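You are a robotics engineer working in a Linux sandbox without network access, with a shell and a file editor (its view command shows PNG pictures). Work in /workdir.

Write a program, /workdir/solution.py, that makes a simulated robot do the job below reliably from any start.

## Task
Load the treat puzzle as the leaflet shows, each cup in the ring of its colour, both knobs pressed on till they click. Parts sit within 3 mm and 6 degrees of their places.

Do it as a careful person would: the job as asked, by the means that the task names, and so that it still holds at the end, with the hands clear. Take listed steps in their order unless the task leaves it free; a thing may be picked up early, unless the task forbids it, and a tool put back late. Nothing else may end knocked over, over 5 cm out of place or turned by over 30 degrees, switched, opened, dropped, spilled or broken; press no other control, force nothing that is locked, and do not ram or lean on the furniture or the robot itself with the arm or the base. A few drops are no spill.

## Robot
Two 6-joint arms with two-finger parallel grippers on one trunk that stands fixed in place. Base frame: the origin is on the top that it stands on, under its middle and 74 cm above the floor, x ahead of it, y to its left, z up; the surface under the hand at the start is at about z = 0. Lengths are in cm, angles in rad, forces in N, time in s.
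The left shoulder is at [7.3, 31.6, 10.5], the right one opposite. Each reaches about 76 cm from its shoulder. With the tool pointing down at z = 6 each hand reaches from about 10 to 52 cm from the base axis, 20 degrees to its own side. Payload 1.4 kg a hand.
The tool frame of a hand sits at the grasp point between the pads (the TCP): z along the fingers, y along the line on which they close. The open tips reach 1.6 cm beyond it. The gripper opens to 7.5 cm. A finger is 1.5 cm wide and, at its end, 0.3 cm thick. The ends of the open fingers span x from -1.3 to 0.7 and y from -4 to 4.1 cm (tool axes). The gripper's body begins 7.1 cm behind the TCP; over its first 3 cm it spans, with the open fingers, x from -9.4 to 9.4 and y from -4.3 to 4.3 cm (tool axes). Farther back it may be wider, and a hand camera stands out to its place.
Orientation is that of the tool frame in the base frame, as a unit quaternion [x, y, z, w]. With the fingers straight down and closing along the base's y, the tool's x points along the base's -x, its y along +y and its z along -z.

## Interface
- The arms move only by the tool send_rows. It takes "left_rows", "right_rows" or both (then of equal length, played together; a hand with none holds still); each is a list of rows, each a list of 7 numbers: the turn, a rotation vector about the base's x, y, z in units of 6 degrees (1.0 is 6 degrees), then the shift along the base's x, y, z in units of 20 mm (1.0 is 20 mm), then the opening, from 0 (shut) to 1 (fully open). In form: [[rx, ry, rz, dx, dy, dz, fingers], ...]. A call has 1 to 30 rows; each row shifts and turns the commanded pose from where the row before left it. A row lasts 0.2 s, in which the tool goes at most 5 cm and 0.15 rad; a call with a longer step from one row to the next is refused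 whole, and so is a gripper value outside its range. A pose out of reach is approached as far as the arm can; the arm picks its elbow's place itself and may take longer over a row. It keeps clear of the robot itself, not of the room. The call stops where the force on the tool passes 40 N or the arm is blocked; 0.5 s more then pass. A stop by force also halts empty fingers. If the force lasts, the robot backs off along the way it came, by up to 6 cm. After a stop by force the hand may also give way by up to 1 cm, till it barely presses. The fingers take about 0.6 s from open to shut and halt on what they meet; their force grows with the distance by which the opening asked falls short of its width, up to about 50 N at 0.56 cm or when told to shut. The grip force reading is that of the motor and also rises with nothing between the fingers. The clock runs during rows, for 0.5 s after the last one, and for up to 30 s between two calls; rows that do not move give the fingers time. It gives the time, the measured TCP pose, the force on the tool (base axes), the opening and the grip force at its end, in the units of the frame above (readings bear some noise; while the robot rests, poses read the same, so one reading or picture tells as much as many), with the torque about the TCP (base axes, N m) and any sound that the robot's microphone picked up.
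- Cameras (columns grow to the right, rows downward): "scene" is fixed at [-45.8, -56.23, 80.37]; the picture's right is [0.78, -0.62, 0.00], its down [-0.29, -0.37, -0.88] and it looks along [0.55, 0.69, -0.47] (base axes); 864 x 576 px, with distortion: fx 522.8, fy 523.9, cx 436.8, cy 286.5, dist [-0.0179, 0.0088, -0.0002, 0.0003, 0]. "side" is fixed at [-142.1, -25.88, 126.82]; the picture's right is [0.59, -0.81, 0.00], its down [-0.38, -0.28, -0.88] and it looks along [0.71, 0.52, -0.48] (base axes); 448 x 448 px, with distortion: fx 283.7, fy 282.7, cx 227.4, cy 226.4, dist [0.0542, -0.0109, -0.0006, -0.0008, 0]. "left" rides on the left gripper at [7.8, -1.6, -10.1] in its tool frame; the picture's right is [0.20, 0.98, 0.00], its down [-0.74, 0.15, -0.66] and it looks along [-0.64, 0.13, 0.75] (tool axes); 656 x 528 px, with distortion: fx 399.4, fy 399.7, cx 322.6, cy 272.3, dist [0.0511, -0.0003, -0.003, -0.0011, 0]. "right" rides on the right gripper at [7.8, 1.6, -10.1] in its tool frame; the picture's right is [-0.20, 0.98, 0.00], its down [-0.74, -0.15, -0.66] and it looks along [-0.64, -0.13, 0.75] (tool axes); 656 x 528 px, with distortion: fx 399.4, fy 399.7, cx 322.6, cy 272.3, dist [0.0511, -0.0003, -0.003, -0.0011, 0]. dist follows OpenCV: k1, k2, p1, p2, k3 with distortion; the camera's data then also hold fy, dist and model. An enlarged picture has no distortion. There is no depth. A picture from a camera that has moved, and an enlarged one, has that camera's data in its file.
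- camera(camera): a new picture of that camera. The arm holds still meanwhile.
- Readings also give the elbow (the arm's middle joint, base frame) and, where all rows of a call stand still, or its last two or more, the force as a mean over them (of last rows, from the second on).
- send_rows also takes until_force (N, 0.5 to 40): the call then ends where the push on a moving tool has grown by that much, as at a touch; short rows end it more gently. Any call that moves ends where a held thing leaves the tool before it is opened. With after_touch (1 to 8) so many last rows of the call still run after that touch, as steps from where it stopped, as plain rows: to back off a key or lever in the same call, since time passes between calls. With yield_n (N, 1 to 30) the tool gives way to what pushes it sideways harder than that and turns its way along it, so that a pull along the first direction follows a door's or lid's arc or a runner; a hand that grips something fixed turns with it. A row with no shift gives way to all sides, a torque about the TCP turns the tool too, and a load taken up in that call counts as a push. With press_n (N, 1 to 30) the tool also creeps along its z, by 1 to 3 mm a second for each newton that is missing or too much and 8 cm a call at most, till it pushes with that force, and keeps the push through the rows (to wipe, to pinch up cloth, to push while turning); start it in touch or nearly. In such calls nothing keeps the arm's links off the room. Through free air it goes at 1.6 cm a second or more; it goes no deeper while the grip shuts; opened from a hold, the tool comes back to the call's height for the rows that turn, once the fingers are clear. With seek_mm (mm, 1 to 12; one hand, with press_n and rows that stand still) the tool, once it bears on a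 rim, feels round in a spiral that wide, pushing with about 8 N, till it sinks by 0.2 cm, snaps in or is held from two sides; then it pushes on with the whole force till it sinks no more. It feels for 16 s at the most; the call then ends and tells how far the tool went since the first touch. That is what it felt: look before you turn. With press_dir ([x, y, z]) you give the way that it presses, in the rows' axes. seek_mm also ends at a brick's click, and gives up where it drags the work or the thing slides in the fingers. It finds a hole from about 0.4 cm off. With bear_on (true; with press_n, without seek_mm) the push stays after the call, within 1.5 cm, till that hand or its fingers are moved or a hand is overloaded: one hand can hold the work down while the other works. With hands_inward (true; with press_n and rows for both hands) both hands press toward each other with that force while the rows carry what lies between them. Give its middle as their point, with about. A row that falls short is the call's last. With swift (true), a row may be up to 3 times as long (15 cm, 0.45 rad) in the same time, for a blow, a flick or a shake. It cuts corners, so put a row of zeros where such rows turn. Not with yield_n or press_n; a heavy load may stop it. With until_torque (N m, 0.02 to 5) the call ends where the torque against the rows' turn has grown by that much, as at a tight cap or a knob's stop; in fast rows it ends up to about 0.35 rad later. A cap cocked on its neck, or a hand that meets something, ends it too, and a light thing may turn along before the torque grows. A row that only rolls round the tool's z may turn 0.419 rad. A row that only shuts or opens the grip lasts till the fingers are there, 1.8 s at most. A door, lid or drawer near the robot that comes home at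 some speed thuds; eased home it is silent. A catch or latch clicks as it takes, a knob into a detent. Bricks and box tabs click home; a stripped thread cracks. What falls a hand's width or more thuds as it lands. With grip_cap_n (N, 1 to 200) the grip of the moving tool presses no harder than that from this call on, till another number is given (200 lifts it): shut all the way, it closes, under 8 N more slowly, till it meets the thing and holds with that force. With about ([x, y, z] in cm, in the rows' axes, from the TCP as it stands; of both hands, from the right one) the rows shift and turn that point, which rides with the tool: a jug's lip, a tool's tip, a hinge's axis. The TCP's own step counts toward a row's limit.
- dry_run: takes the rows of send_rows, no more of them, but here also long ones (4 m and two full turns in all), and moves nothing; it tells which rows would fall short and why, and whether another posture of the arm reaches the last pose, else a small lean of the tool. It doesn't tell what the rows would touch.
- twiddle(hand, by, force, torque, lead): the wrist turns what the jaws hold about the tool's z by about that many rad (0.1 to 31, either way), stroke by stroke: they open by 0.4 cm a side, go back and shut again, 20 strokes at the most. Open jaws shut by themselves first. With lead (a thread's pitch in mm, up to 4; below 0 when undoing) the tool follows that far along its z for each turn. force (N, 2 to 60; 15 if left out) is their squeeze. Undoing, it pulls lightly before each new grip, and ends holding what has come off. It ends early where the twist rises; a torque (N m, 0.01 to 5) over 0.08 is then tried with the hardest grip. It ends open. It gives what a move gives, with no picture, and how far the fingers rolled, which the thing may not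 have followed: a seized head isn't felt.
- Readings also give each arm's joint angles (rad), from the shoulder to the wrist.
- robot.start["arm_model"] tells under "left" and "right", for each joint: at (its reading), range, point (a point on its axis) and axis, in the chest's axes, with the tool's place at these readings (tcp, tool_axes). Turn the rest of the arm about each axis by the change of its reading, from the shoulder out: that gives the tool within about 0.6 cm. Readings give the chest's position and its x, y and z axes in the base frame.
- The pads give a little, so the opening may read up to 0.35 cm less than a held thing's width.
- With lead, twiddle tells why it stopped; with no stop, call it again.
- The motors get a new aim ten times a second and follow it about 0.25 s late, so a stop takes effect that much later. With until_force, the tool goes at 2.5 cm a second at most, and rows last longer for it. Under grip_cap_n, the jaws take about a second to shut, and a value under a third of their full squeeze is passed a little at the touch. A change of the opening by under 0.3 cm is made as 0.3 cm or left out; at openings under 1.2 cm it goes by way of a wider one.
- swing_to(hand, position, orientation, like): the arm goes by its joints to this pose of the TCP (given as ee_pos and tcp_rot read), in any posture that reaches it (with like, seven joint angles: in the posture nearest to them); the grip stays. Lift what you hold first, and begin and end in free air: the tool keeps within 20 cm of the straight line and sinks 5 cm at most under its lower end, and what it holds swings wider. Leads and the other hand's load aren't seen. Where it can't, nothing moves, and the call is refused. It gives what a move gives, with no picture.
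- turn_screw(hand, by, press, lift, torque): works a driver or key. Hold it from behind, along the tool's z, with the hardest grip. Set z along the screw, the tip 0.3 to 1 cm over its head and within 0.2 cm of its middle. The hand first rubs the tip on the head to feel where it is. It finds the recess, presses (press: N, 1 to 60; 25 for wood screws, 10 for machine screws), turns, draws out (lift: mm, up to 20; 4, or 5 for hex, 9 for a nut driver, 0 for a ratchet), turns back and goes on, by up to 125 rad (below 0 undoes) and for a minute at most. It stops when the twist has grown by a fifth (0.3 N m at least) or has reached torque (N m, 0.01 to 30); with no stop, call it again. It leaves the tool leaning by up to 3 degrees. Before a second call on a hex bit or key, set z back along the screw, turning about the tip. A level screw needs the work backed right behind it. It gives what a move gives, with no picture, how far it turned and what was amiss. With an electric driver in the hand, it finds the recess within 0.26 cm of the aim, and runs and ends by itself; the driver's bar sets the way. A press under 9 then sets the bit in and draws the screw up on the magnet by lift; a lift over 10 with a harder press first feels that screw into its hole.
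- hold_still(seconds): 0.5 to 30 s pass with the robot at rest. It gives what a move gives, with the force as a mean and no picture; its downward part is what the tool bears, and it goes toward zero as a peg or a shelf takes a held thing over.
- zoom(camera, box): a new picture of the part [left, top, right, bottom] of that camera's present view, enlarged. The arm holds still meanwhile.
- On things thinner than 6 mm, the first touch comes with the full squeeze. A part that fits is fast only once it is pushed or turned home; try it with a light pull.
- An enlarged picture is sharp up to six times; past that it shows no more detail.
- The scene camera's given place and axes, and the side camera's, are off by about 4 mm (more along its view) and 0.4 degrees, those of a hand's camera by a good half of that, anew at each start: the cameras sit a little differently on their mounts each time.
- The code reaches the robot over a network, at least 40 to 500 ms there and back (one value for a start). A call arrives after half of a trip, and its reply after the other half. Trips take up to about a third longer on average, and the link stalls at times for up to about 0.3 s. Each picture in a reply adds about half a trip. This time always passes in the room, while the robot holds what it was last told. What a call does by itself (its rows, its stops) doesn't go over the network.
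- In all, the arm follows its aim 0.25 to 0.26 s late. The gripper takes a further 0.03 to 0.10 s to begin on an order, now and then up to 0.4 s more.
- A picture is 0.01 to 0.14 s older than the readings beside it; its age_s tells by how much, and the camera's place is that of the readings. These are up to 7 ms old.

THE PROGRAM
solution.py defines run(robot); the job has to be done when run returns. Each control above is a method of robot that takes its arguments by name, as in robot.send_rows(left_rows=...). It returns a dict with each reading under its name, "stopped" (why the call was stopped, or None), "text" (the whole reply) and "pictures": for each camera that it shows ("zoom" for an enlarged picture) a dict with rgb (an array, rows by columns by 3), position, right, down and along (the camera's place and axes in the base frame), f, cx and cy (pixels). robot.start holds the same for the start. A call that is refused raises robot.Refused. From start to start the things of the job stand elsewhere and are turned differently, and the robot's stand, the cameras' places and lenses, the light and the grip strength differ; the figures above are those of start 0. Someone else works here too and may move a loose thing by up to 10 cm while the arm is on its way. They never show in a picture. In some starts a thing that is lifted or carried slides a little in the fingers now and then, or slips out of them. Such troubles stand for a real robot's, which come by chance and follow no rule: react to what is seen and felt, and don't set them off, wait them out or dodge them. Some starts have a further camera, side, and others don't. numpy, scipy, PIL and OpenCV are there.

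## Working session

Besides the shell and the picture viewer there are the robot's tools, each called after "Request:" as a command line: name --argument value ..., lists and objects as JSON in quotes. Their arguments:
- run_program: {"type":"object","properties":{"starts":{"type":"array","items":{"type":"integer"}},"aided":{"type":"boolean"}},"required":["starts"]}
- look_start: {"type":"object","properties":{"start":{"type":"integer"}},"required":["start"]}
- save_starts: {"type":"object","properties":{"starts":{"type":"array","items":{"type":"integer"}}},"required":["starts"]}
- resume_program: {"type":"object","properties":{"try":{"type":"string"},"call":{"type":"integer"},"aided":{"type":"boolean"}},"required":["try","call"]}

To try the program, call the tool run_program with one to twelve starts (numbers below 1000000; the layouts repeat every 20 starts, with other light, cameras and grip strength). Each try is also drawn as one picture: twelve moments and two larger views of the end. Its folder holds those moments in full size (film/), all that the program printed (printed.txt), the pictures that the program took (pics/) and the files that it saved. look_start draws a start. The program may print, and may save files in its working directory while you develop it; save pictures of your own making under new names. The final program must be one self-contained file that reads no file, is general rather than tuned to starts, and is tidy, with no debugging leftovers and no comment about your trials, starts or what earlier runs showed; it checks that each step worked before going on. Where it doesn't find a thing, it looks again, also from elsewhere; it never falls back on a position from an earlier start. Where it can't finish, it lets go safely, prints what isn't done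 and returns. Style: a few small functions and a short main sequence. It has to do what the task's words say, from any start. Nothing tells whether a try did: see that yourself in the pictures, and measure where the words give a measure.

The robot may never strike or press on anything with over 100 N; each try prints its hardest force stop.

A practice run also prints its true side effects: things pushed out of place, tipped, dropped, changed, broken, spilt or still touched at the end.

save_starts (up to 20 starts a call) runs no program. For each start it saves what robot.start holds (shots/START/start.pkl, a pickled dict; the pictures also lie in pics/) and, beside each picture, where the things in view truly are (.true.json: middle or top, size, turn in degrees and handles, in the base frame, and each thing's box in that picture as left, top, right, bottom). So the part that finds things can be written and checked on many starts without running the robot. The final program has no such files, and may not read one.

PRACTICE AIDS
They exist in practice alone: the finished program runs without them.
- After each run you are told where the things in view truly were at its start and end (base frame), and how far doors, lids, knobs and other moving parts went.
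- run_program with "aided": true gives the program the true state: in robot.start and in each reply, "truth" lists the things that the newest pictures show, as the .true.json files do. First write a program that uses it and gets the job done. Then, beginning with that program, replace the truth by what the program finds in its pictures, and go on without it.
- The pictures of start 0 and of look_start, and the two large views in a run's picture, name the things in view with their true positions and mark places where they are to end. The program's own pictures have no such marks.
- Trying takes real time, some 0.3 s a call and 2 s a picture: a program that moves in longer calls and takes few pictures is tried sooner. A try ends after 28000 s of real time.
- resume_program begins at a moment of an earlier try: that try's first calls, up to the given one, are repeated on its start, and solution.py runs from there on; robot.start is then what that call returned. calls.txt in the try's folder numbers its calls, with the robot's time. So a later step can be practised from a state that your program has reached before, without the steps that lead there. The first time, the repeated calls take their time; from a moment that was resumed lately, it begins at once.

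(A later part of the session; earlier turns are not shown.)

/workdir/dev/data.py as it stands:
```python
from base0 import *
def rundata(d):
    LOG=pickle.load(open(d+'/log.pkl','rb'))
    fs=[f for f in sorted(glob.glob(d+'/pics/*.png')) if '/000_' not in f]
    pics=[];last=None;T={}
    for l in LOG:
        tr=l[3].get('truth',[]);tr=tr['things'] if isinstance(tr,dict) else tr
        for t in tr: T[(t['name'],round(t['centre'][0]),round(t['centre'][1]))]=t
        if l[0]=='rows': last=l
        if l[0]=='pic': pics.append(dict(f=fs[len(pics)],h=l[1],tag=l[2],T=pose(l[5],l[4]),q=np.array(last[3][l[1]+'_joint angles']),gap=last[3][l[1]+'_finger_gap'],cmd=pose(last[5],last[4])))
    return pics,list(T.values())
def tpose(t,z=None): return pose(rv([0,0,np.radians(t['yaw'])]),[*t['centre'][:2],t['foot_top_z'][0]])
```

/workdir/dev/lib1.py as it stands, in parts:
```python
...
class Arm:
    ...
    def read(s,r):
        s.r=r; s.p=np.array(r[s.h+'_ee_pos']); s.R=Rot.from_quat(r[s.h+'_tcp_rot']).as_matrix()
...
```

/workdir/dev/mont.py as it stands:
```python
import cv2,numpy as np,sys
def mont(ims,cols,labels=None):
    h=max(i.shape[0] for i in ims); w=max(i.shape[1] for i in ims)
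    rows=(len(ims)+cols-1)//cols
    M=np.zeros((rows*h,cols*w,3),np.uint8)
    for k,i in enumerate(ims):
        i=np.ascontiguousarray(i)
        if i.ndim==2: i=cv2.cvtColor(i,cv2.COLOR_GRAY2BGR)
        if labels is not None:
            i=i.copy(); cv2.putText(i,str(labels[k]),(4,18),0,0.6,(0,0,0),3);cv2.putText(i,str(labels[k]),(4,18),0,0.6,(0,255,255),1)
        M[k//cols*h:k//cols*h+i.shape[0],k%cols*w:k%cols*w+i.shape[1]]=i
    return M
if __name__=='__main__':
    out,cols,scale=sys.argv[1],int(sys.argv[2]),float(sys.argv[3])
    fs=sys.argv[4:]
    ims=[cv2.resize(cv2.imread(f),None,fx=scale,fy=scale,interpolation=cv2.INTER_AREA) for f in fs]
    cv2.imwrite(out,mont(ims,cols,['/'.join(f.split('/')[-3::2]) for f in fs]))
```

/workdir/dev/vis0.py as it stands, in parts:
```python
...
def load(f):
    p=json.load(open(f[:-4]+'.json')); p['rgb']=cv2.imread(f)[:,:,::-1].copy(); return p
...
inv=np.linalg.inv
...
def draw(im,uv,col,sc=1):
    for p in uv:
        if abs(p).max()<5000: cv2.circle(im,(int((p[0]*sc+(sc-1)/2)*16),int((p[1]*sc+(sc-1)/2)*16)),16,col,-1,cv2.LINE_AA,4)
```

View /workdir/v/a.png

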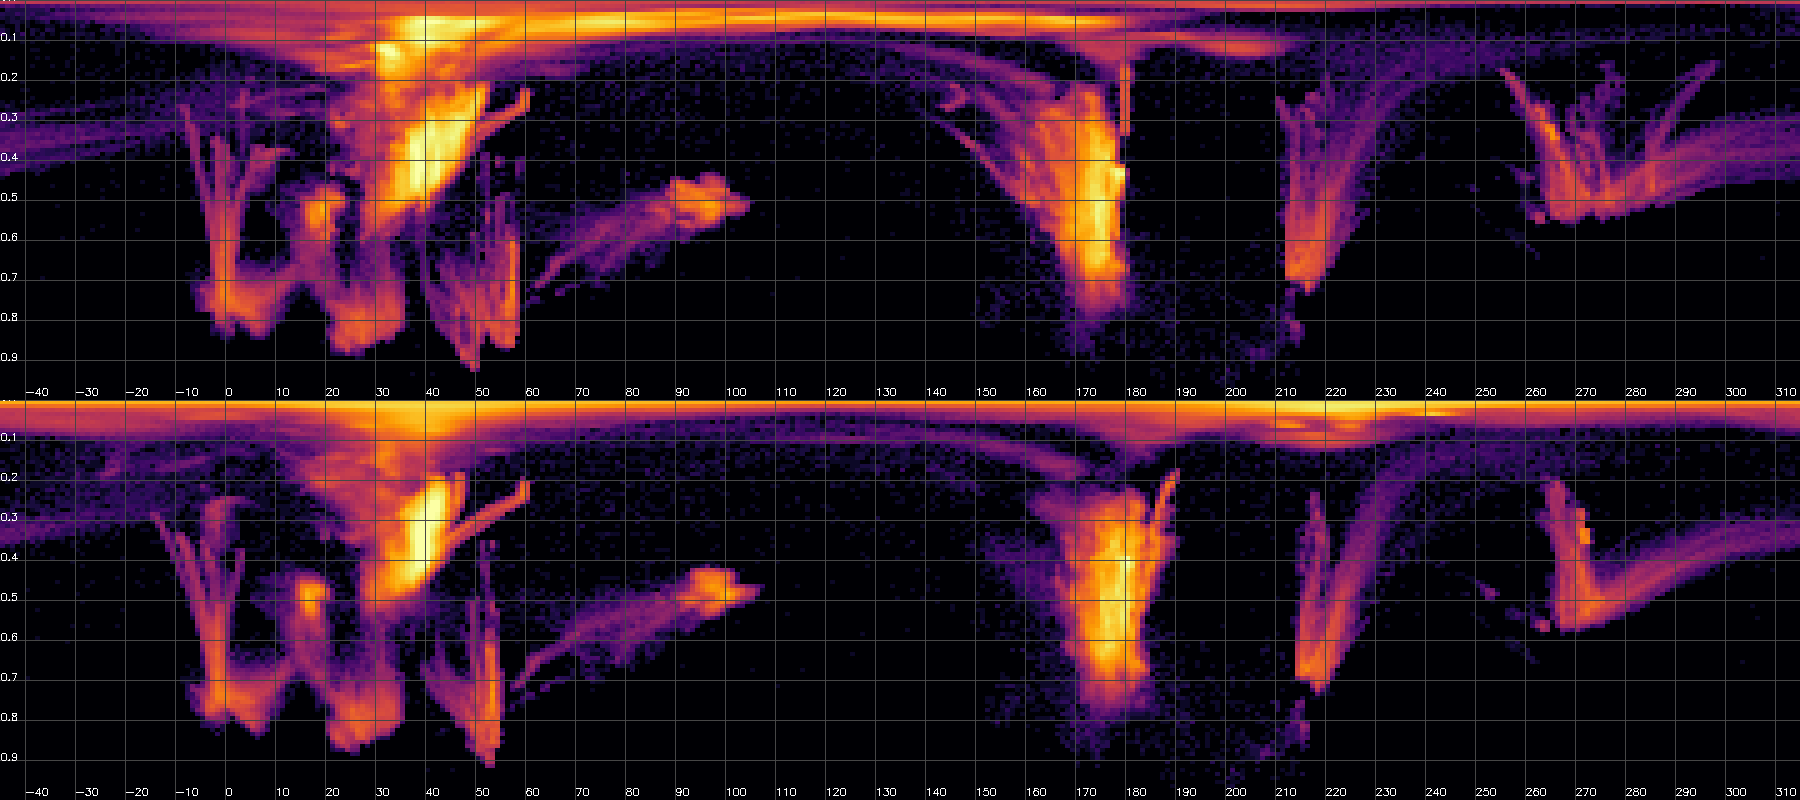

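```bash
mkdir -p /workdir/src && cd /workdir/src && cat > a_head.py <<'E'
"""Loads the treat puzzle: liver treats, mint treats, bone cover, cups, lock knobs.

The arms' readings are some millimetres and degrees off, so every grasp and every fit is steered
by the hand cameras: outline models of the parts are matched to the pictures, and a part and its
place are measured in the same picture. Lengths are in cm, angles in rad; poses are 4 x 4 matrices.
"""
from dataclasses import dataclass

import cv2
import numpy as np
from numpy.linalg import inv, norm
from scipy.spatial.transform import Rotation

UP = np.array([0.0, 0.0, 1.0])
DEG = np.pi / 180

# ---------------------------------------------------------------- the puzzle

PLATE_HALF, PLATE_TOP, PLATE_BEVEL = (12.2, 10.0), 1.6, 0.3
RING_OUTER, RING_INNER, RING_HEIGHT = 2.9, 2.5, 0.7
RINGS = {"red": (-4.6, -6.6), "yellow": (4.6, -6.6), "blue": (-4.6, 6.6), "purple": (4.6, 6.6)}
WELLS = ((-4.4, 0.0), (0.0, 0.0), (4.4, 0.0))
POST_X, POST_RADIUS, POST_TOP = 8.8, 0.5, 5.7
BONE_TOP, BONE_SHAFT, BONE_HOLE = 2.6, 2.2, 0.6
BONE_LOBE_X, BONE_LOBE_Y, BONE_LOBE = 9.0, 1.5, 1.9
TRAY_FLOOR = 0.8

# Turned parts, as (radius, height) from the foot up.
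TREAT_PROFILE = ((1.22, 0.0), (1.3, 0.1), (1.3, 1.4), (1.22, 1.5))
CUP_PROFILE = ((2.35, 0.0), (2.3, 2.0), (2.1, 3.2), (1.7, 3.8))
KNOB_PROFILE = ((1.4, 0.0), (1.4, 1.5), (1.2, 2.1), (0.7, 2.5))

# Colours, as ranges of (lowest hue, highest hue, least saturation, most saturation).
COLOURS = {
    "teal": [(150, 197, 0.2, 1)],
    "blue": [(203, 250, 0.17, 1)],
    "purple": [(254, 342, 0.2, 1)],
    "red": [(-17, 7, 0.35, 1), (7, 13, 0.66, 1)],
    "liver": [(7, 23.5, 0.33, 0.72)],
    "orange": [(15, 37, 0.63, 1)],
    "yellow": [(38, 58, 0.57, 1), (48, 58, 0.38, 1)],
    "mint": [(58, 135, 0.33, 1)],
}

# ---------------------------------------------------------------- the robot

FOOT = {"left": np.array([6.0, 30.0, 0.0]), "right": np.array([6.0, -30.0, 0.0])}
OPEN, TIP = 7.5, 1.6
# Corners of a finger in tool axes, with y counted from its pad: down the back, up the pad's far side.
FINGER = np.array([(1.9, 2.3, -5.0), (1.1, 0.7, -0.7), (0.65, 0.2, 1.6), (0.65, 0.0, 1.6),
                   (-0.6, 0.0, 1.6), (-4.0, 0.1, -3.0)])


# ---------------------------------------------------------------- geometry

def turn(vector):
    return cv2.Rodrigues(np.asarray(vector, float))[0]


def turn_vector(rotation):
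    return Rotation.from_matrix(rotation).as_rotvec()


def pose(position=(0, 0, 0), rotation=np.eye(3)):
    result = np.eye(4)
    result[:3, :3], result[:3, 3] = rotation, position
    return result


def apply(frame, points):
    return np.asarray(points) @ frame[:3, :3].T + frame[:3, 3]


def shifted(frame, shift):
    return pose(shift) @ frame


def heading(vector):
    return np.arctan2(vector[1], vector[0])


def wrap(angle):
    return (angle + np.pi) % (2 * np.pi) - np.pi


def swing(a, b):
    """The shortest turn, as a vector, that takes the unit vector a to b."""
    axis = np.cross(a, b)
    return axis * np.arctan2(norm(axis), a @ b) / (norm(axis) + 1e-12)


E
cat > b_vision.py <<'E'
# ---------------------------------------------------------------- outline models
# An outline is a function of the eye's place in the thing's own frame. It lists stretches of
# (colour, points, tangents) that run anticlockwise round that colour as the eye sees it.

def spokes(count, first=0.0, last=2 * np.pi):
    angles = first + (last - first) * (np.arange(count) + 0.5) / count
    return np.c_[np.cos(angles), np.sin(angles), np.zeros(count)]


def wall(colour, points, outward, low, high, eye):
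    """An upright wall shows its foot where it faces the eye and its top edge elsewhere."""
    heights = np.where(((eye - points) * outward).sum(1) > 0, low, high)
    return colour, points + heights[:, None] * UP, np.cross(UP, outward)


def polyline(colour, corners, count):
    steps = np.diff(corners, axis=0)
    ends = np.cumsum(norm(steps, axis=1))
    along = (np.arange(count) + 0.5) / count * ends[-1]
    leg = np.searchsorted(ends, along)
    tangents = steps[leg] / norm(steps[leg], axis=1)[:, None]
    return colour, corners[leg + 1] - (ends[leg] - along)[:, None] * tangents, tangents


def turned_outline(colour, profile):
    mesh = np.vstack([radius * spokes(40) + height * UP for radius, height in profile])

    def outline(eye):
        rays = (mesh - eye) @ turn(swing(-UP, -eye / norm(eye)))
        hull = cv2.convexHull(np.float32(-100 * rays[:, :2] / rays[:, 2:]), returnPoints=False)[:, 0]
        return [polyline(colour, mesh[np.r_[hull, hull[0]]], 72)]
    return outline


def base_outline(eye):
    stretches = []
    for colour, (x, y) in RINGS.items():
        for radius, side in ((RING_OUTER, 1), (RING_INNER, -1)):
            stretches.append(wall(colour, (x, y, 0) + radius * spokes(48), side * spokes(48),
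                                  PLATE_TOP, PLATE_TOP + RING_HEIGHT, eye))
    half = np.r_[PLATE_HALF, 0]
    for out in spokes(4, -45 * DEG, 315 * DEG):
        edge = out * half + np.outer(np.linspace(-1, 1, 28), np.cross(UP, out) * (half - 2.7))
        if (eye - edge[0]) @ out < 0:
            edge = edge - 0.3 * PLATE_BEVEL * out
        stretches.append(wall("teal", edge, np.tile(out, (28, 1)), PLATE_BEVEL,
                              PLATE_TOP - 0.3 * PLATE_BEVEL, eye))
    for x in (-POST_X, POST_X):
        across = np.cross(UP, eye - (x, 0, 0))
        across *= POST_RADIUS / norm(across)
        shank = np.array([(x, 0, POST_TOP - 1.3), (x, 0, POST_TOP - 0.5)])
        stretches += [polyline("teal", shank + across, 6), polyline("teal", shank[::-1] - across, 6)]
    return stretches


def bone_outline(_eye):
    """The edges of the bone's top face."""
    stretches = []
    for end in (1, -1):
        shaft = np.array([(6.5, BONE_SHAFT, BONE_TOP), (-6.5, BONE_SHAFT, BONE_TOP)])
        stretches.append(polyline("white", shaft * (end, end, 1), 30))
        stretches.append(("dark", (end * POST_X, 0, BONE_TOP) + BONE_HOLE * spokes(24),
                          np.cross(UP, spokes(24))))
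        for side in (1, -1):
            out = spokes(14, -40 * DEG, 140 * DEG) * (end, side, 1)
            middle = (end * BONE_LOBE_X, side * BONE_LOBE_Y, BONE_TOP)
            stretches.append(("white", middle + BONE_LOBE * out, np.cross(UP, out)))
    return stretches


def finger_corners(gap):
    finger = FINGER + (0, gap / 2, 0)
    return finger, finger[::-1] * (1, -1, 1)


def fingers_outline(_eye):
    return [stretch for corners in finger_corners(OPEN)
            for stretch in (polyline("dark", corners, 60), polyline("dark", corners[2:4], 3))]


# ---------------------------------------------------------------- seeing

@dataclass
class Match:
    pose: np.ndarray
    hits: int       # outline points that lie on an edge in the picture
    share: float    # their share of the points in view


class View:
    """A hand camera's picture: undistorted, white-balanced and with the gripper masked."""

    def __init__(self, picture, tool, mount, gap=None):
        self.tool, self.camera = tool, tool @ mount
        self.lens = np.array([[picture["f"], 0, picture["cx"]],
                              [0, picture.get("fy", picture["f"]), picture["cy"]], [0, 0, 1]])
        layers = np.dstack([picture["rgb"], np.ones(picture["rgb"].shape[:2])]).astype(np.float32)
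        layers = cv2.undistort(layers, self.lens, np.array(picture.get("dist", [0] * 5), float))
        self.clear = self._clear(layers[..., 3], gap)
        self.rgb = self._balanced(layers[..., :3] / 255)
        self.hsv = cv2.cvtColor(cv2.GaussianBlur(self.rgb, (0, 0), 0.9), cv2.COLOR_RGB2HSV)
        self.masks = {}

    def _clear(self, filled, gap):
        clear = np.uint8(filled > 0.99)
        if gap is not None:
            for corners, order in zip(finger_corners(gap), (1, -1)):
                pixels = self.project(apply(self.tool, corners))[::order]
                root = np.vstack([pixels[[0, 1, 4, 5]], pixels[0] + (order * 40, 60), pixels[5] + (0, 60)])
                for piece in (pixels[1:], root):
                    cv2.fillConvexPoly(clear, cv2.convexHull(np.int32(np.rint(piece))), 0)
            clear[int(0.8 * len(clear)):] = 0
        return cv2.erode(clear, np.ones((9, 9)), borderValue=0).astype(np.float32)

    def _balanced(self, rgb):
        few = rgb[::3, ::3][self.clear[::3, ::3] > 0]
        pale = few[(few.min(1) > 0.79 * few.max(1)) & (few.max(1) > 0.4)]
        self.white = np.median(pale, axis=0) if len(pale) > 100 else np.full(3, 0.65)
        return np.float32(rgb * self.white.mean() / self.white)

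    def mask(self, colour):
        if colour not in self.masks:
            hue, saturation, value = cv2.split(self.hsv)
            if colour == "dark":
                mask = value < 0.72 * cv2.dilate(value, np.ones((25, 25)))
            elif colour == "white":
                mask = (saturation < 0.15) & (value > 0.5 * self.white.mean())
            else:
                mask = np.any([((hue - a) % 360 < b - a) & (saturation > low) & (saturation <= high)
                               for a, b, low, high in COLOURS[colour]], axis=0)
            self.masks[colour] = np.float32(mask)
        return self.masks[colour]

    def project(self, points):
        rays = apply(inv(self.camera), points) @ self.lens.T
        return rays[..., :2] / np.maximum(rays[..., 2:], 0.1)

    def ground(self, pixel, height):
        """Where the pixel's ray meets the level plane at that height."""
        ray = self.camera[:3, :3] @ inv(self.lens) @ (*pixel, 1)
        return self.camera[:3, 3] + ray * (height - self.camera[2, 3]) / min(ray[2], -0.05)

    @staticmethod
    def sample(image, pixels):
        pixels = np.float32(np.clip(pixels, -100, 5000))
        return cv2.remap(image, pixels[..., 0], pixels[..., 1], cv2.INTER_LINEAR)

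    def edges(self, colours, pixels, normals, reach):
        """How far along each normal its colour ends, whether it does, and whether that is in view."""
        steps = np.arange(-reach - 4.5, reach + 5)
        lines = pixels[:, None] + steps[:, None] * normals[:, None]
        inside = np.zeros(lines.shape[:2])
        for colour in set(colours):
            inside[colours == colour] = self.sample(self.mask(colour), lines[colours == colour])
        windows = np.lib.stride_tricks.sliding_window_view
        ending = windows(inside, 10, axis=1) @ np.array([1, 1, 1, 1, 0, 0, -1, -1, -1, -1]) / 4
        change = windows(self.sample(self.rgb, lines), 10, axis=1)[..., 3:7] @ (0.5, 0.5, -0.5, -0.5)
        score = norm(change, axis=2) * ending * (ending > 0.3) * self.sample(self.clear, lines)[:, 5:-4]
        offsets = np.arange(-reach, reach + 1.0)
        best = offsets[np.argmax(score / (1 + 2 * (offsets / reach) ** 2), axis=1)]
        for _ in range(2):
            fine = best[:, None] + np.arange(-2.75, 3, 0.5)
            shades = self.sample(self.rgb, pixels[:, None] + fine[..., None] * normals[:, None])
            shades = shades - shades[:, -2:].mean(1, keepdims=True)
            full = shades[:, :2].mean(1, keepdims=True)
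            best = best + np.clip((shades * full).sum(2) / ((full ** 2).sum(2) + 1e-6), 0, 1).sum(1) / 2 - 3
        return best, score.max(1) > 0.03, self.sample(self.clear, pixels[:, None])[:, 0] > 0.5

    def observe(self, outline, frame, reach):
        stretches = outline(apply(inv(frame), self.camera[:3, 3]))
        colours = np.concatenate([[colour] * len(points) for colour, points, _ in stretches])
        points, tangents = (np.vstack([stretch[k] for stretch in stretches]) for k in (1, 2))
        pixels = self.project(apply(frame, points))
        along = self.project(apply(frame, points + 0.01 * tangents)) - pixels
        normals = np.c_[-along[:, 1], along[:, 0]] / (norm(along, axis=1)[:, None] + 1e-9)
        return (points, pixels, normals, *self.edges(colours, pixels, normals, reach))

    def match(self, outline, guess, slack, reach=20):
        """Moves a guessed pose till the outline lies on the picture's edges.

        slack tells how far the guess may be off: three turns and three shifts in its own axes.
        """
        def moved(change):
            return guess @ pose(change[3:] * slack[3:], turn(change[:3] * slack[:3]))

        change = np.zeros(6)
        for width in [w for w in (60, 45, 32, 32, 20, 20, 12, 8, 5, 3, 3) if w <= reach]:
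            points, pixels, normals, offsets, found, _ = self.observe(outline, moved(change), width)
            goals = (pixels + offsets[:, None] * normals)[found]

            def misses(change):
                return ((self.project(apply(moved(change), points[found])) - goals) * normals[found]).sum(1)

            for _ in range(3):
                miss = misses(change)
                slopes = np.array([misses(change + 0.01 * axis) - miss for axis in np.eye(6)]) / 0.01
                weights = 1 / ((width / 3) ** 2 + 2 * miss ** 2)
                change -= np.linalg.solve(slopes * weights @ slopes.T + np.eye(6),
                                          slopes @ (weights * miss) + change)
        *_, offsets, found, in_view = self.observe(outline, moved(change), 3)
        hits = int(np.sum(found & in_view & (abs(offsets) < 1.5)))
        return Match(moved(change), hits, hits / max(in_view.sum(), 1))


E
cd ../dev; cat > S.py <<'E'
import glob as _g
exec(''.join(open(f).read() for f in sorted(_g.glob('/workdir/src/[a-y]_*.py'))))
E
cat > util.py <<'E'
import S,cv2,json,glob,pickle,numpy as np
from S import *
from scipy.optimize import least_squares
from mont import mont
from vis0 import load,draw
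from data import rundata,tpose
np.set_printoptions(precision=2,suppress=True,linewidth=170)
def campose(p): return pose(p['position'],Rotation.from_matrix(np.array([p['right'],p['down'],p['along']]).T).as_matrix())
def bgr(v): return np.ascontiguousarray((v.rgb[...,::-1]*255).clip(0,255).astype(np.uint8))
def overlay(v,items,im=None,sc=1):
    if im is None:
        im=bgr(v);cs,_=cv2.findContours(np.uint8(v.clear),cv2.RETR_LIST,1);cv2.drawContours(im,cs,-1,(255,128,0))
        im=cv2.resize(im,None,fx=sc,fy=sc,interpolation=cv2.INTER_CUBIC)
    for o,T in items:
        P,px,n,off,found,inv_=v.observe(o,T,3);ok=found&inv_&(abs(off)<1.5)
        draw(im,px[~ok],(0,0,255),sc);draw(im,px[ok],(255,255,255) if o is not S.bone_outline else (0,160,0),sc)
    return im
def crop(im,c,w):
    return cv2.getRectSubPix(im,(2*w,2*w),(float(round(c[0]))+.5,float(round(c[1]))+.5))
E
cat > f1.py <<'E'
from util import *
import time
D=[]
for s in range(20):
    st=pickle.load(open(f'../shots/{s}/start.pkl','rb'))
    for h in('left','right'):
        T=pose(st[h+'_ee_pos'],Rotation.from_quat(st[h+'_tcp_rot']).as_matrix());p=st['pictures'][h]
        D.append((s,h,View(p,np.eye(4),inv(T)@campose(p))))
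sl=np.array([.3*DEG]*3+[.4]*3)
F0=S.FINGER.copy()
for it in range(4):
    M=[v.match(fingers_outline,np.eye(4),sl,32) for s,h,v in D]
    obs=[v.observe(fingers_outline,m.pose,(20,10,5,3)[it]) for (s,h,v),m in zip(D,M)]
    def f(x):
        S.FINGER=x[:18].reshape(6,3);P=np.vstack([k[1] for k in fingers_outline(0)]);o=[]
        for k,((s,h,v),m,(_,px,n,off,fo,iv)) in enumerate(zip(D,M,obs)):
            t=x[18+3*k:21+3*k];T=pose(t,m.pose[:3,:3])
            r=(((v.project(apply(T,P))-px)*n).sum(1)-off)[fo];c=(6,3,1,1)[it]
            o+=[np.sign(r)*c*np.sqrt(np.log1p((r/c)**2)),t/.3]
        w=np.ones((6,3))*3;w[3]=[30,300,300];w[2,2]=w[4,2]=300;w[4,1]=300;w[0,2]=w[5,2]=100
        return np.concatenate(o+[((S.FINGER-F0)*w).ravel(),[300*(x[6]-x[9])]])
    r=least_squares(f,np.r_[S.FINGER.ravel(),np.concatenate([m.pose[:3,3] for m in M])],max_nfev=8);f(r.x)
    print(S.FINGER.round(2).tolist(),np.mean([m.share for m in M]))
t=time.time();M=[v.match(fingers_outline,np.eye(4),sl,32) for s,h,v in D];print((time.time()-t)/40)
for h in(0,1):
    X=np.array([np.r_[m.pose[:3,3],turn_vector(m.pose[:3,:3])/DEG,m.share] for m in M[h::2]]);print(X.mean(0),X.std(0),X.min(0),X.max(0))
k=np.argsort([m.share for m in M])
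cv2.imwrite('../v/a.png',mont([overlay(D[i][2],[(fingers_outline,M[i].pose)])[150:450] for i in list(k[:4])+[k[20],k[-1]]],3))
E
python3 f1.py
```

```text
[[0.78, 2.28, -5.06], [0.74, 0.58, -0.95], [0.67, 0.17, 1.61], [0.67, -0.01, 1.61], [-0.9, 0.01, 1.58], [-4.11, 0.06, -2.93]] 0.4734724020581219
[[0.82, 2.26, -5.0], [0.76, 0.69, -1.16], [0.66, 0.27, 1.6], [0.65, 0.01, 1.6], [-0.59, -0.02, 1.6], [-4.32, 0.12, -3.01]] 0.8599051203277008
[[0.78, 2.29, -5.0], [0.72, 0.73, -1.16], [0.65, 0.28, 1.6], [0.65, 0.0, 1.6], [-0.62, -0.0, 1.6], [-4.43, 0.15, -3.0]] 0.9724015873015872
[[0.75, 2.32, -5.0], [0.71, 0.74, -1.15], [0.65, 0.28, 1.6], [0.65, 0.0, 1.6], [-0.62, -0.0, 1.6], [-4.49, 0.17, -3.0]] 0.9714111111111112
0.020237326622009277
[-0.16 -0.15 -0.05 -0.02  0.18 -0.02  0.96] [0.26 0.15 0.24 0.1  0.12 0.1  0.02] [-0.69 -0.44 -0.56 -0.18 -0.15 -0.27  0.9 ] [0.38 0.13 0.29 0.15 0.39 0.11 1.  ]
[ 0.07 -0.03 -0.08  0.13  0.18  0.07  0.98] [0.18 0.15 0.28 0.12 0.1  0.1  0.03] [-0.32 -0.26 -0.54 -0.09 -0.01 -0.07  0.89] [0.36 0.3  0.59 0.38 0.45 0.34 1.  ]
```

View /workdir/v/a.png

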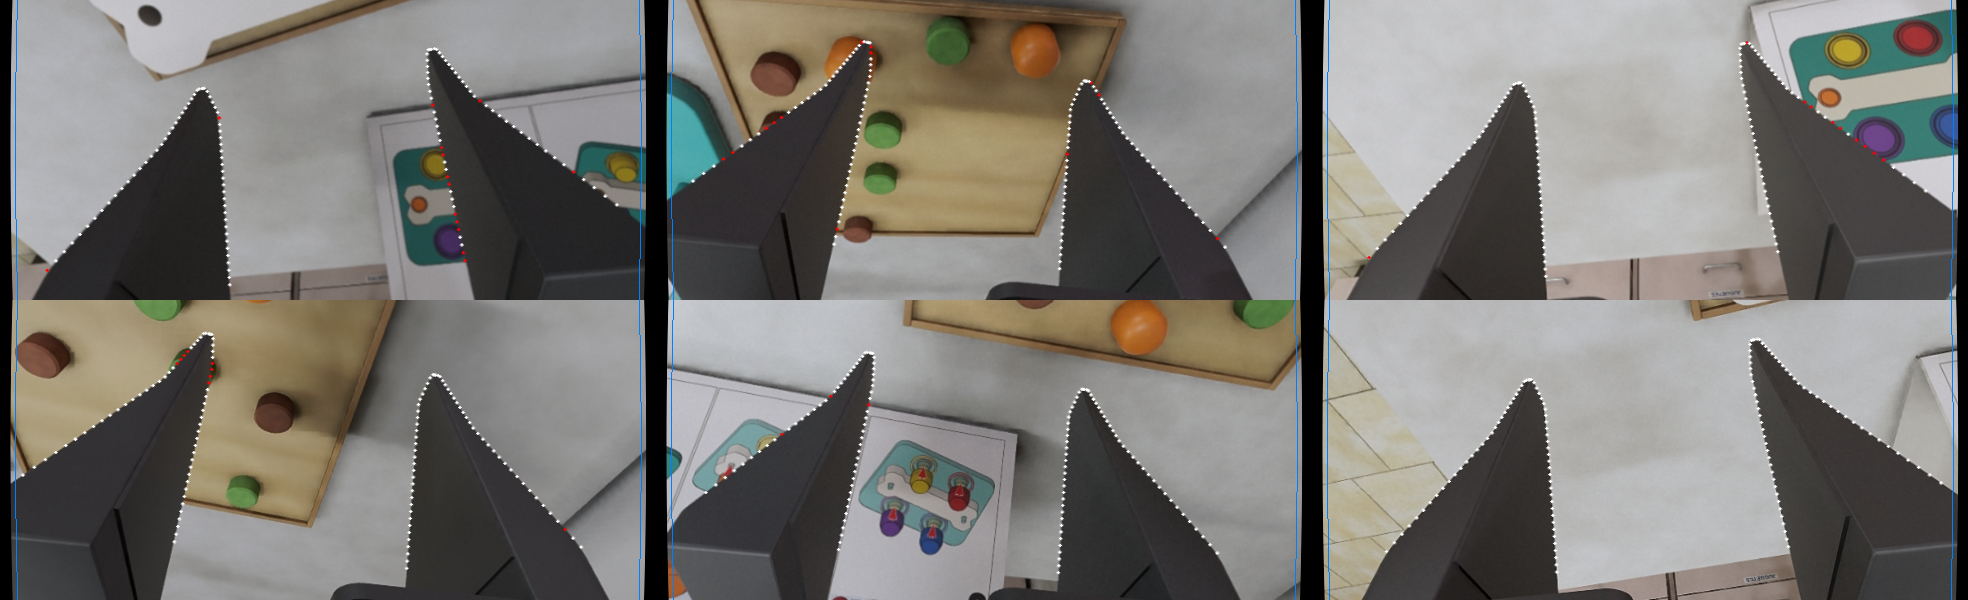

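```bash
cd /workdir && python3 - <<'E'
import re
s=open('src/a_head.py').read()
s=re.sub(r'FINGER = np.array\(.*?\)\]\)','FINGER = np.array([(0.75, 2.32, -5.0), (0.71, 0.74, -1.15), (0.65, 0.28, TIP), (0.65, 0.0, TIP),\n                   (-0.62, 0.0, TIP), (-4.49, 0.17, -3.0)])',s,flags=re.S)
open('src/a_head.py','w').write(s)
E
cd dev; cat > ds.py <<'E'
from util import *
cal=pickle.load(open('/workdir/dev/cal.pkl','rb'))
def views(s):
    pics,tr=rundata(f'../runs/004_start{s}');st=pickle.load(open(f'../shots/{s}/start.pkl','rb'));M={};E={}
    for h in('left','right'):
        T=pose(st[h+'_ee_pos'],Rotation.from_quat(st[h+'_tcp_rot']).as_matrix());p=st['pictures'][h];m=inv(T)@campose(p)
        M[h]=inv(View(p,np.eye(4),m).match(fingers_outline,np.eye(4),np.array([.3*DEG]*3+[.4]*3),32).pose)@m
        e=[]
        for T,t,n,r in cal[(s,h)]:
            A=turn(UP*heading(T[:3,3]-FOOT[h]));e.append(np.r_[A.T@turn_vector(t[:3,:3]@T[:3,:3].T),A.T@(t-T)[:3,3]])
        E[h]=np.mean(e,0)
    for p in pics:
        h=p['h'];T=p['T'];A=turn(UP*heading(T[:3,3]-FOOT[h]))
        p['v']=View(load(p['f']),pose(T[:3,3]+A@E[h][3:],turn(A@E[h][:3])@T[:3,:3]),M[h],p['gap'])
    return pics,tr
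E
cat > f2.py <<'E'
from ds import *
PR={'treat':TREAT_PROFILE,'cup':CUP_PROFILE,'knob':KNOB_PROFILE}
O={k:[] for k in PR};BO=[]
sl=np.array([1*DEG,1*DEG,0,1,1,.5])
for s in(0,2,13,16):
    pics,tr=views(s)
    for p in pics:
        if p['tag'] in('gap','base'): continue
        v=p['v']
        for t in tr:
            k=t['name'].split()[1];T=tpose(t)
            if k=='cover' and p['tag'] in('bone',):
                m=v.match(bone_outline,T,np.array([1*DEG,1*DEG,3*DEG,1,1,.3]),20);BO.append((v,m))
            if k not in PR: continue
            c=v.project(np.array(t['centre']))
            if not(60<c[0]<600 and 50<c[1]<350 and v.clear[int(c[1]),int(c[0])]) or norm(v.camera[:3,3]-t['centre'])>26: continue
            cols={'treat':[t['name'].split()[0]],'knob':['orange'],'cup':list(RINGS)}[k]
            col=max(cols,key=lambda q:v.mask(q)[int(c[1])-15:int(c[1])+15,int(c[0])-15:int(c[0])+15].sum())
            m=v.match(turned_outline(col,PR[k]),T,sl,32)
            if m.hits>25: O[k].append([v,col,m,T])
def prof(k,x):
    if k=='treat': return [(1.3-x[0],0),(1.3,x[0]),(1.3,x[2]-x[1]),(1.3-x[1],x[2])]
    if k=='cup': return [(2.35,0),(x[0],1.5),(x[1],2.6),(x[2],3.2),(x[3],3.6),(x[4],3.8)]
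    return [(x[0],0),(1.4,.3),(1.4,1.2),(x[1],1.7),(x[2],2.1),(x[3],2.35),(x[4],2.5)]
X={'treat':[.05,.05,1.5],'cup':[2.35,2.3,2.1,1.9,1.7],'knob':[1.38,1.38,1.2,.95,.6]}
ims=[]
for k in PR:
    x=np.array(X[k])
    def f(x):
        o=[]
        for e in O[k]:
            v,col,m,T=e;ol=turned_outline(col,prof(k,x));e[2]=m2=v.match(ol,pose(m.pose[:3,3]),sl*[1,1,1,5,5,5],8)
            *_,off,fo,iv=v.observe(ol,m2.pose,3);o.append(np.mean(np.minimum(off[iv]**2+4*~fo[iv],4)))
        return np.mean(o)
    best=f(x)
    for d in(.1,.1,.05,.025):
        for i in range(len(x)):
            for sg in(1,-1):
                y=x.copy();y[i]+=sg*d;c=f(y)
                if c<best-1e-4: best,x=c,y;break
    f(x);dz=[e[2].pose[2,3]-e[3][2,3] for e in O[k]]
    print(k,len(O[k]),x,best,np.mean(dz),np.std(dz),np.sort([e[2].share for e in O[k]])[:8])
    L=sorted(O[k],key=lambda e:e[2].share)
    for v,col,m,T in L[:4]+L[-2:]:
        ims.append(crop(overlay(v,[(turned_outline(col,prof(k,x)),m.pose)],sc=2),2*v.project(m.pose[:3,3]+UP),160))
cv2.imwrite('../v/a.png',mont(ims,6))
cv2.imwrite('../v/b.png',mont([overlay(v,[(bone_outline,m.pose)])[:430] for v,m in BO[:6]],3))
E
time python3 f2.py
```

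```text
Traceback (most recent call last):
  File "/workdir/dev/f2.py", line 11, in <module>
    k=t['name'].split()[1];T=tpose(t)
                             ~~~~~^^^
  File "/workdir/dev/data.py", line 12, in tpose
    def tpose(t,z=None): return pose(rv([0,0,np.radians(t['yaw'])]),[*t['centre'][:2],t['foot_top_z'][0]])
                                                        ~^^^^^^^
KeyError: 'yaw'

real	0m2.360s
user	0m2.056s
sys	0m0.607s
```

View /workdir/v/a.png

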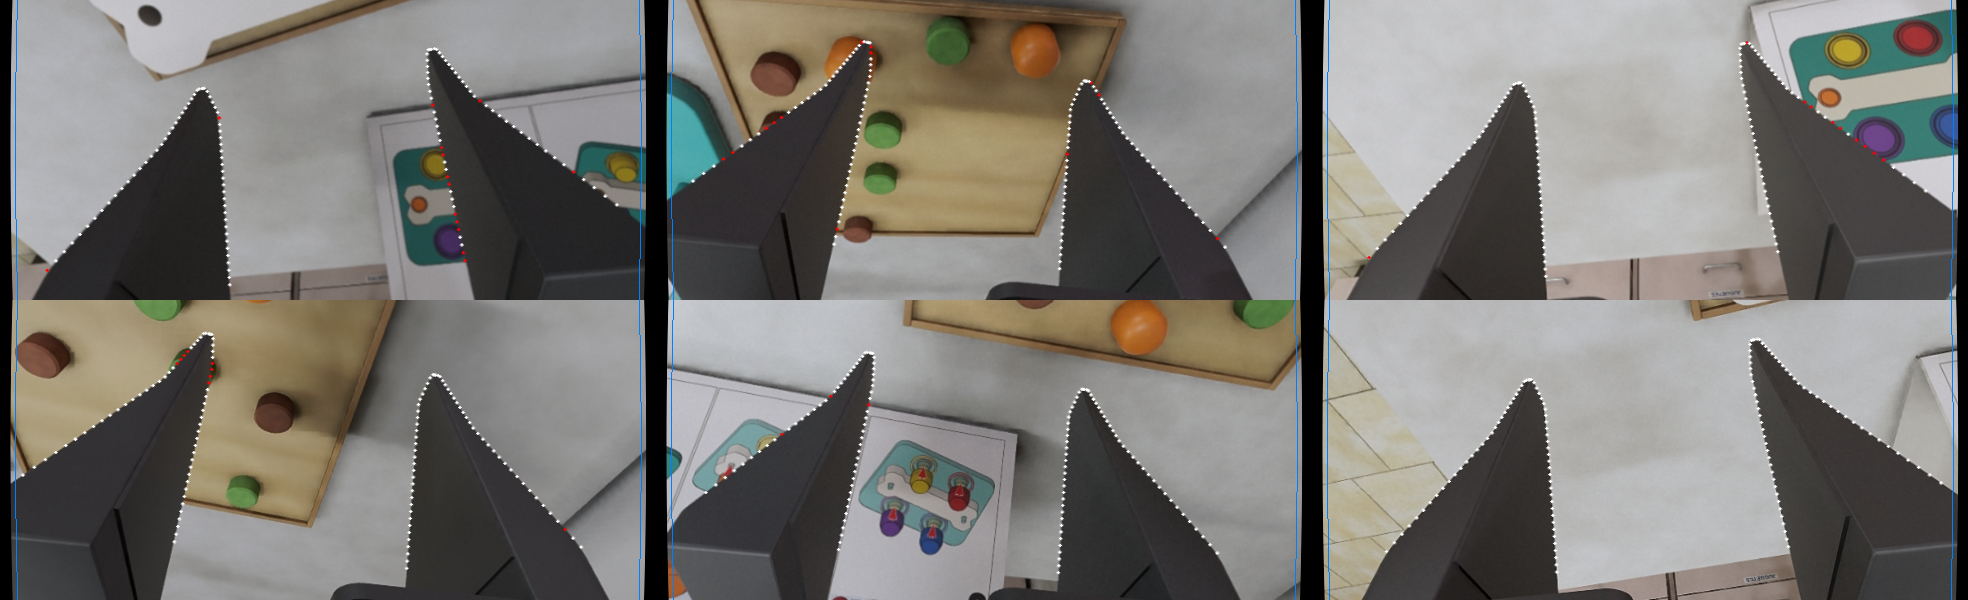

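View /workdir/v/b.png

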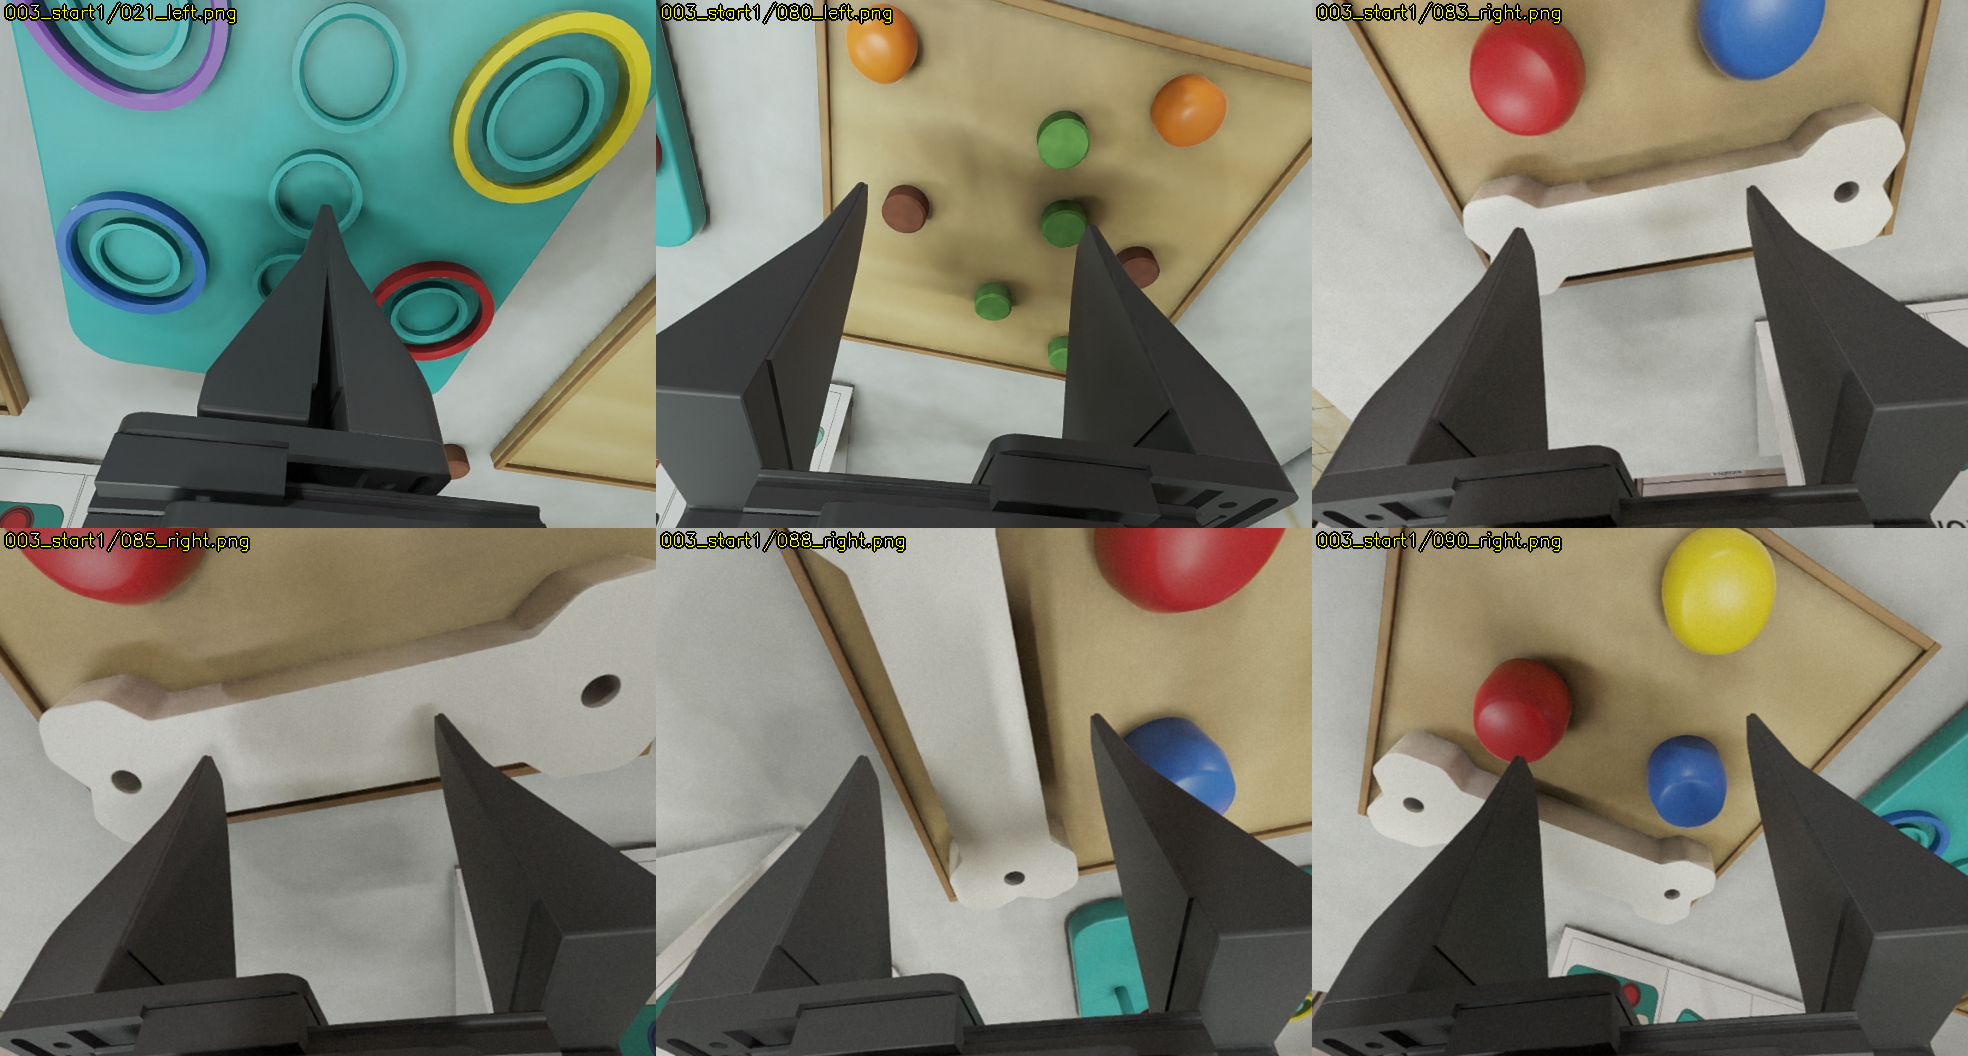

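```bash
cd /workdir/dev; rm -f ../v/*; sed -i "s/return pics,list(T.values())/return pics,[t for t in T.values() if 'yaw' in t and ' ' in t['name']]/" data.py; time python3 f2.py
```

```text
treat 84 [0.18 0.15 1.5 ] 0.19502272402802787 -0.24701164277926826 0.4148009596650452 [0.85 0.86 0.86 0.87 0.88 0.89 0.89 0.9 ]
cup 42 [2.38 2.25 1.92 1.92 1.6 ] 0.26928972469217516 -0.8149655823622011 0.25445465004217 [0.81 0.84 0.86 0.86 0.88 0.92 0.93 0.93]
knob 21 [1.38 1.38 1.2  0.85 0.57] 0.12238553074467814 -0.3580445830507285 0.3619514772628612 [0.94 0.97 0.97 0.99 0.99 0.99 0.99 1.  ]
real	0m42.757s
user	0m41.520s
sys	0m1.911s
```

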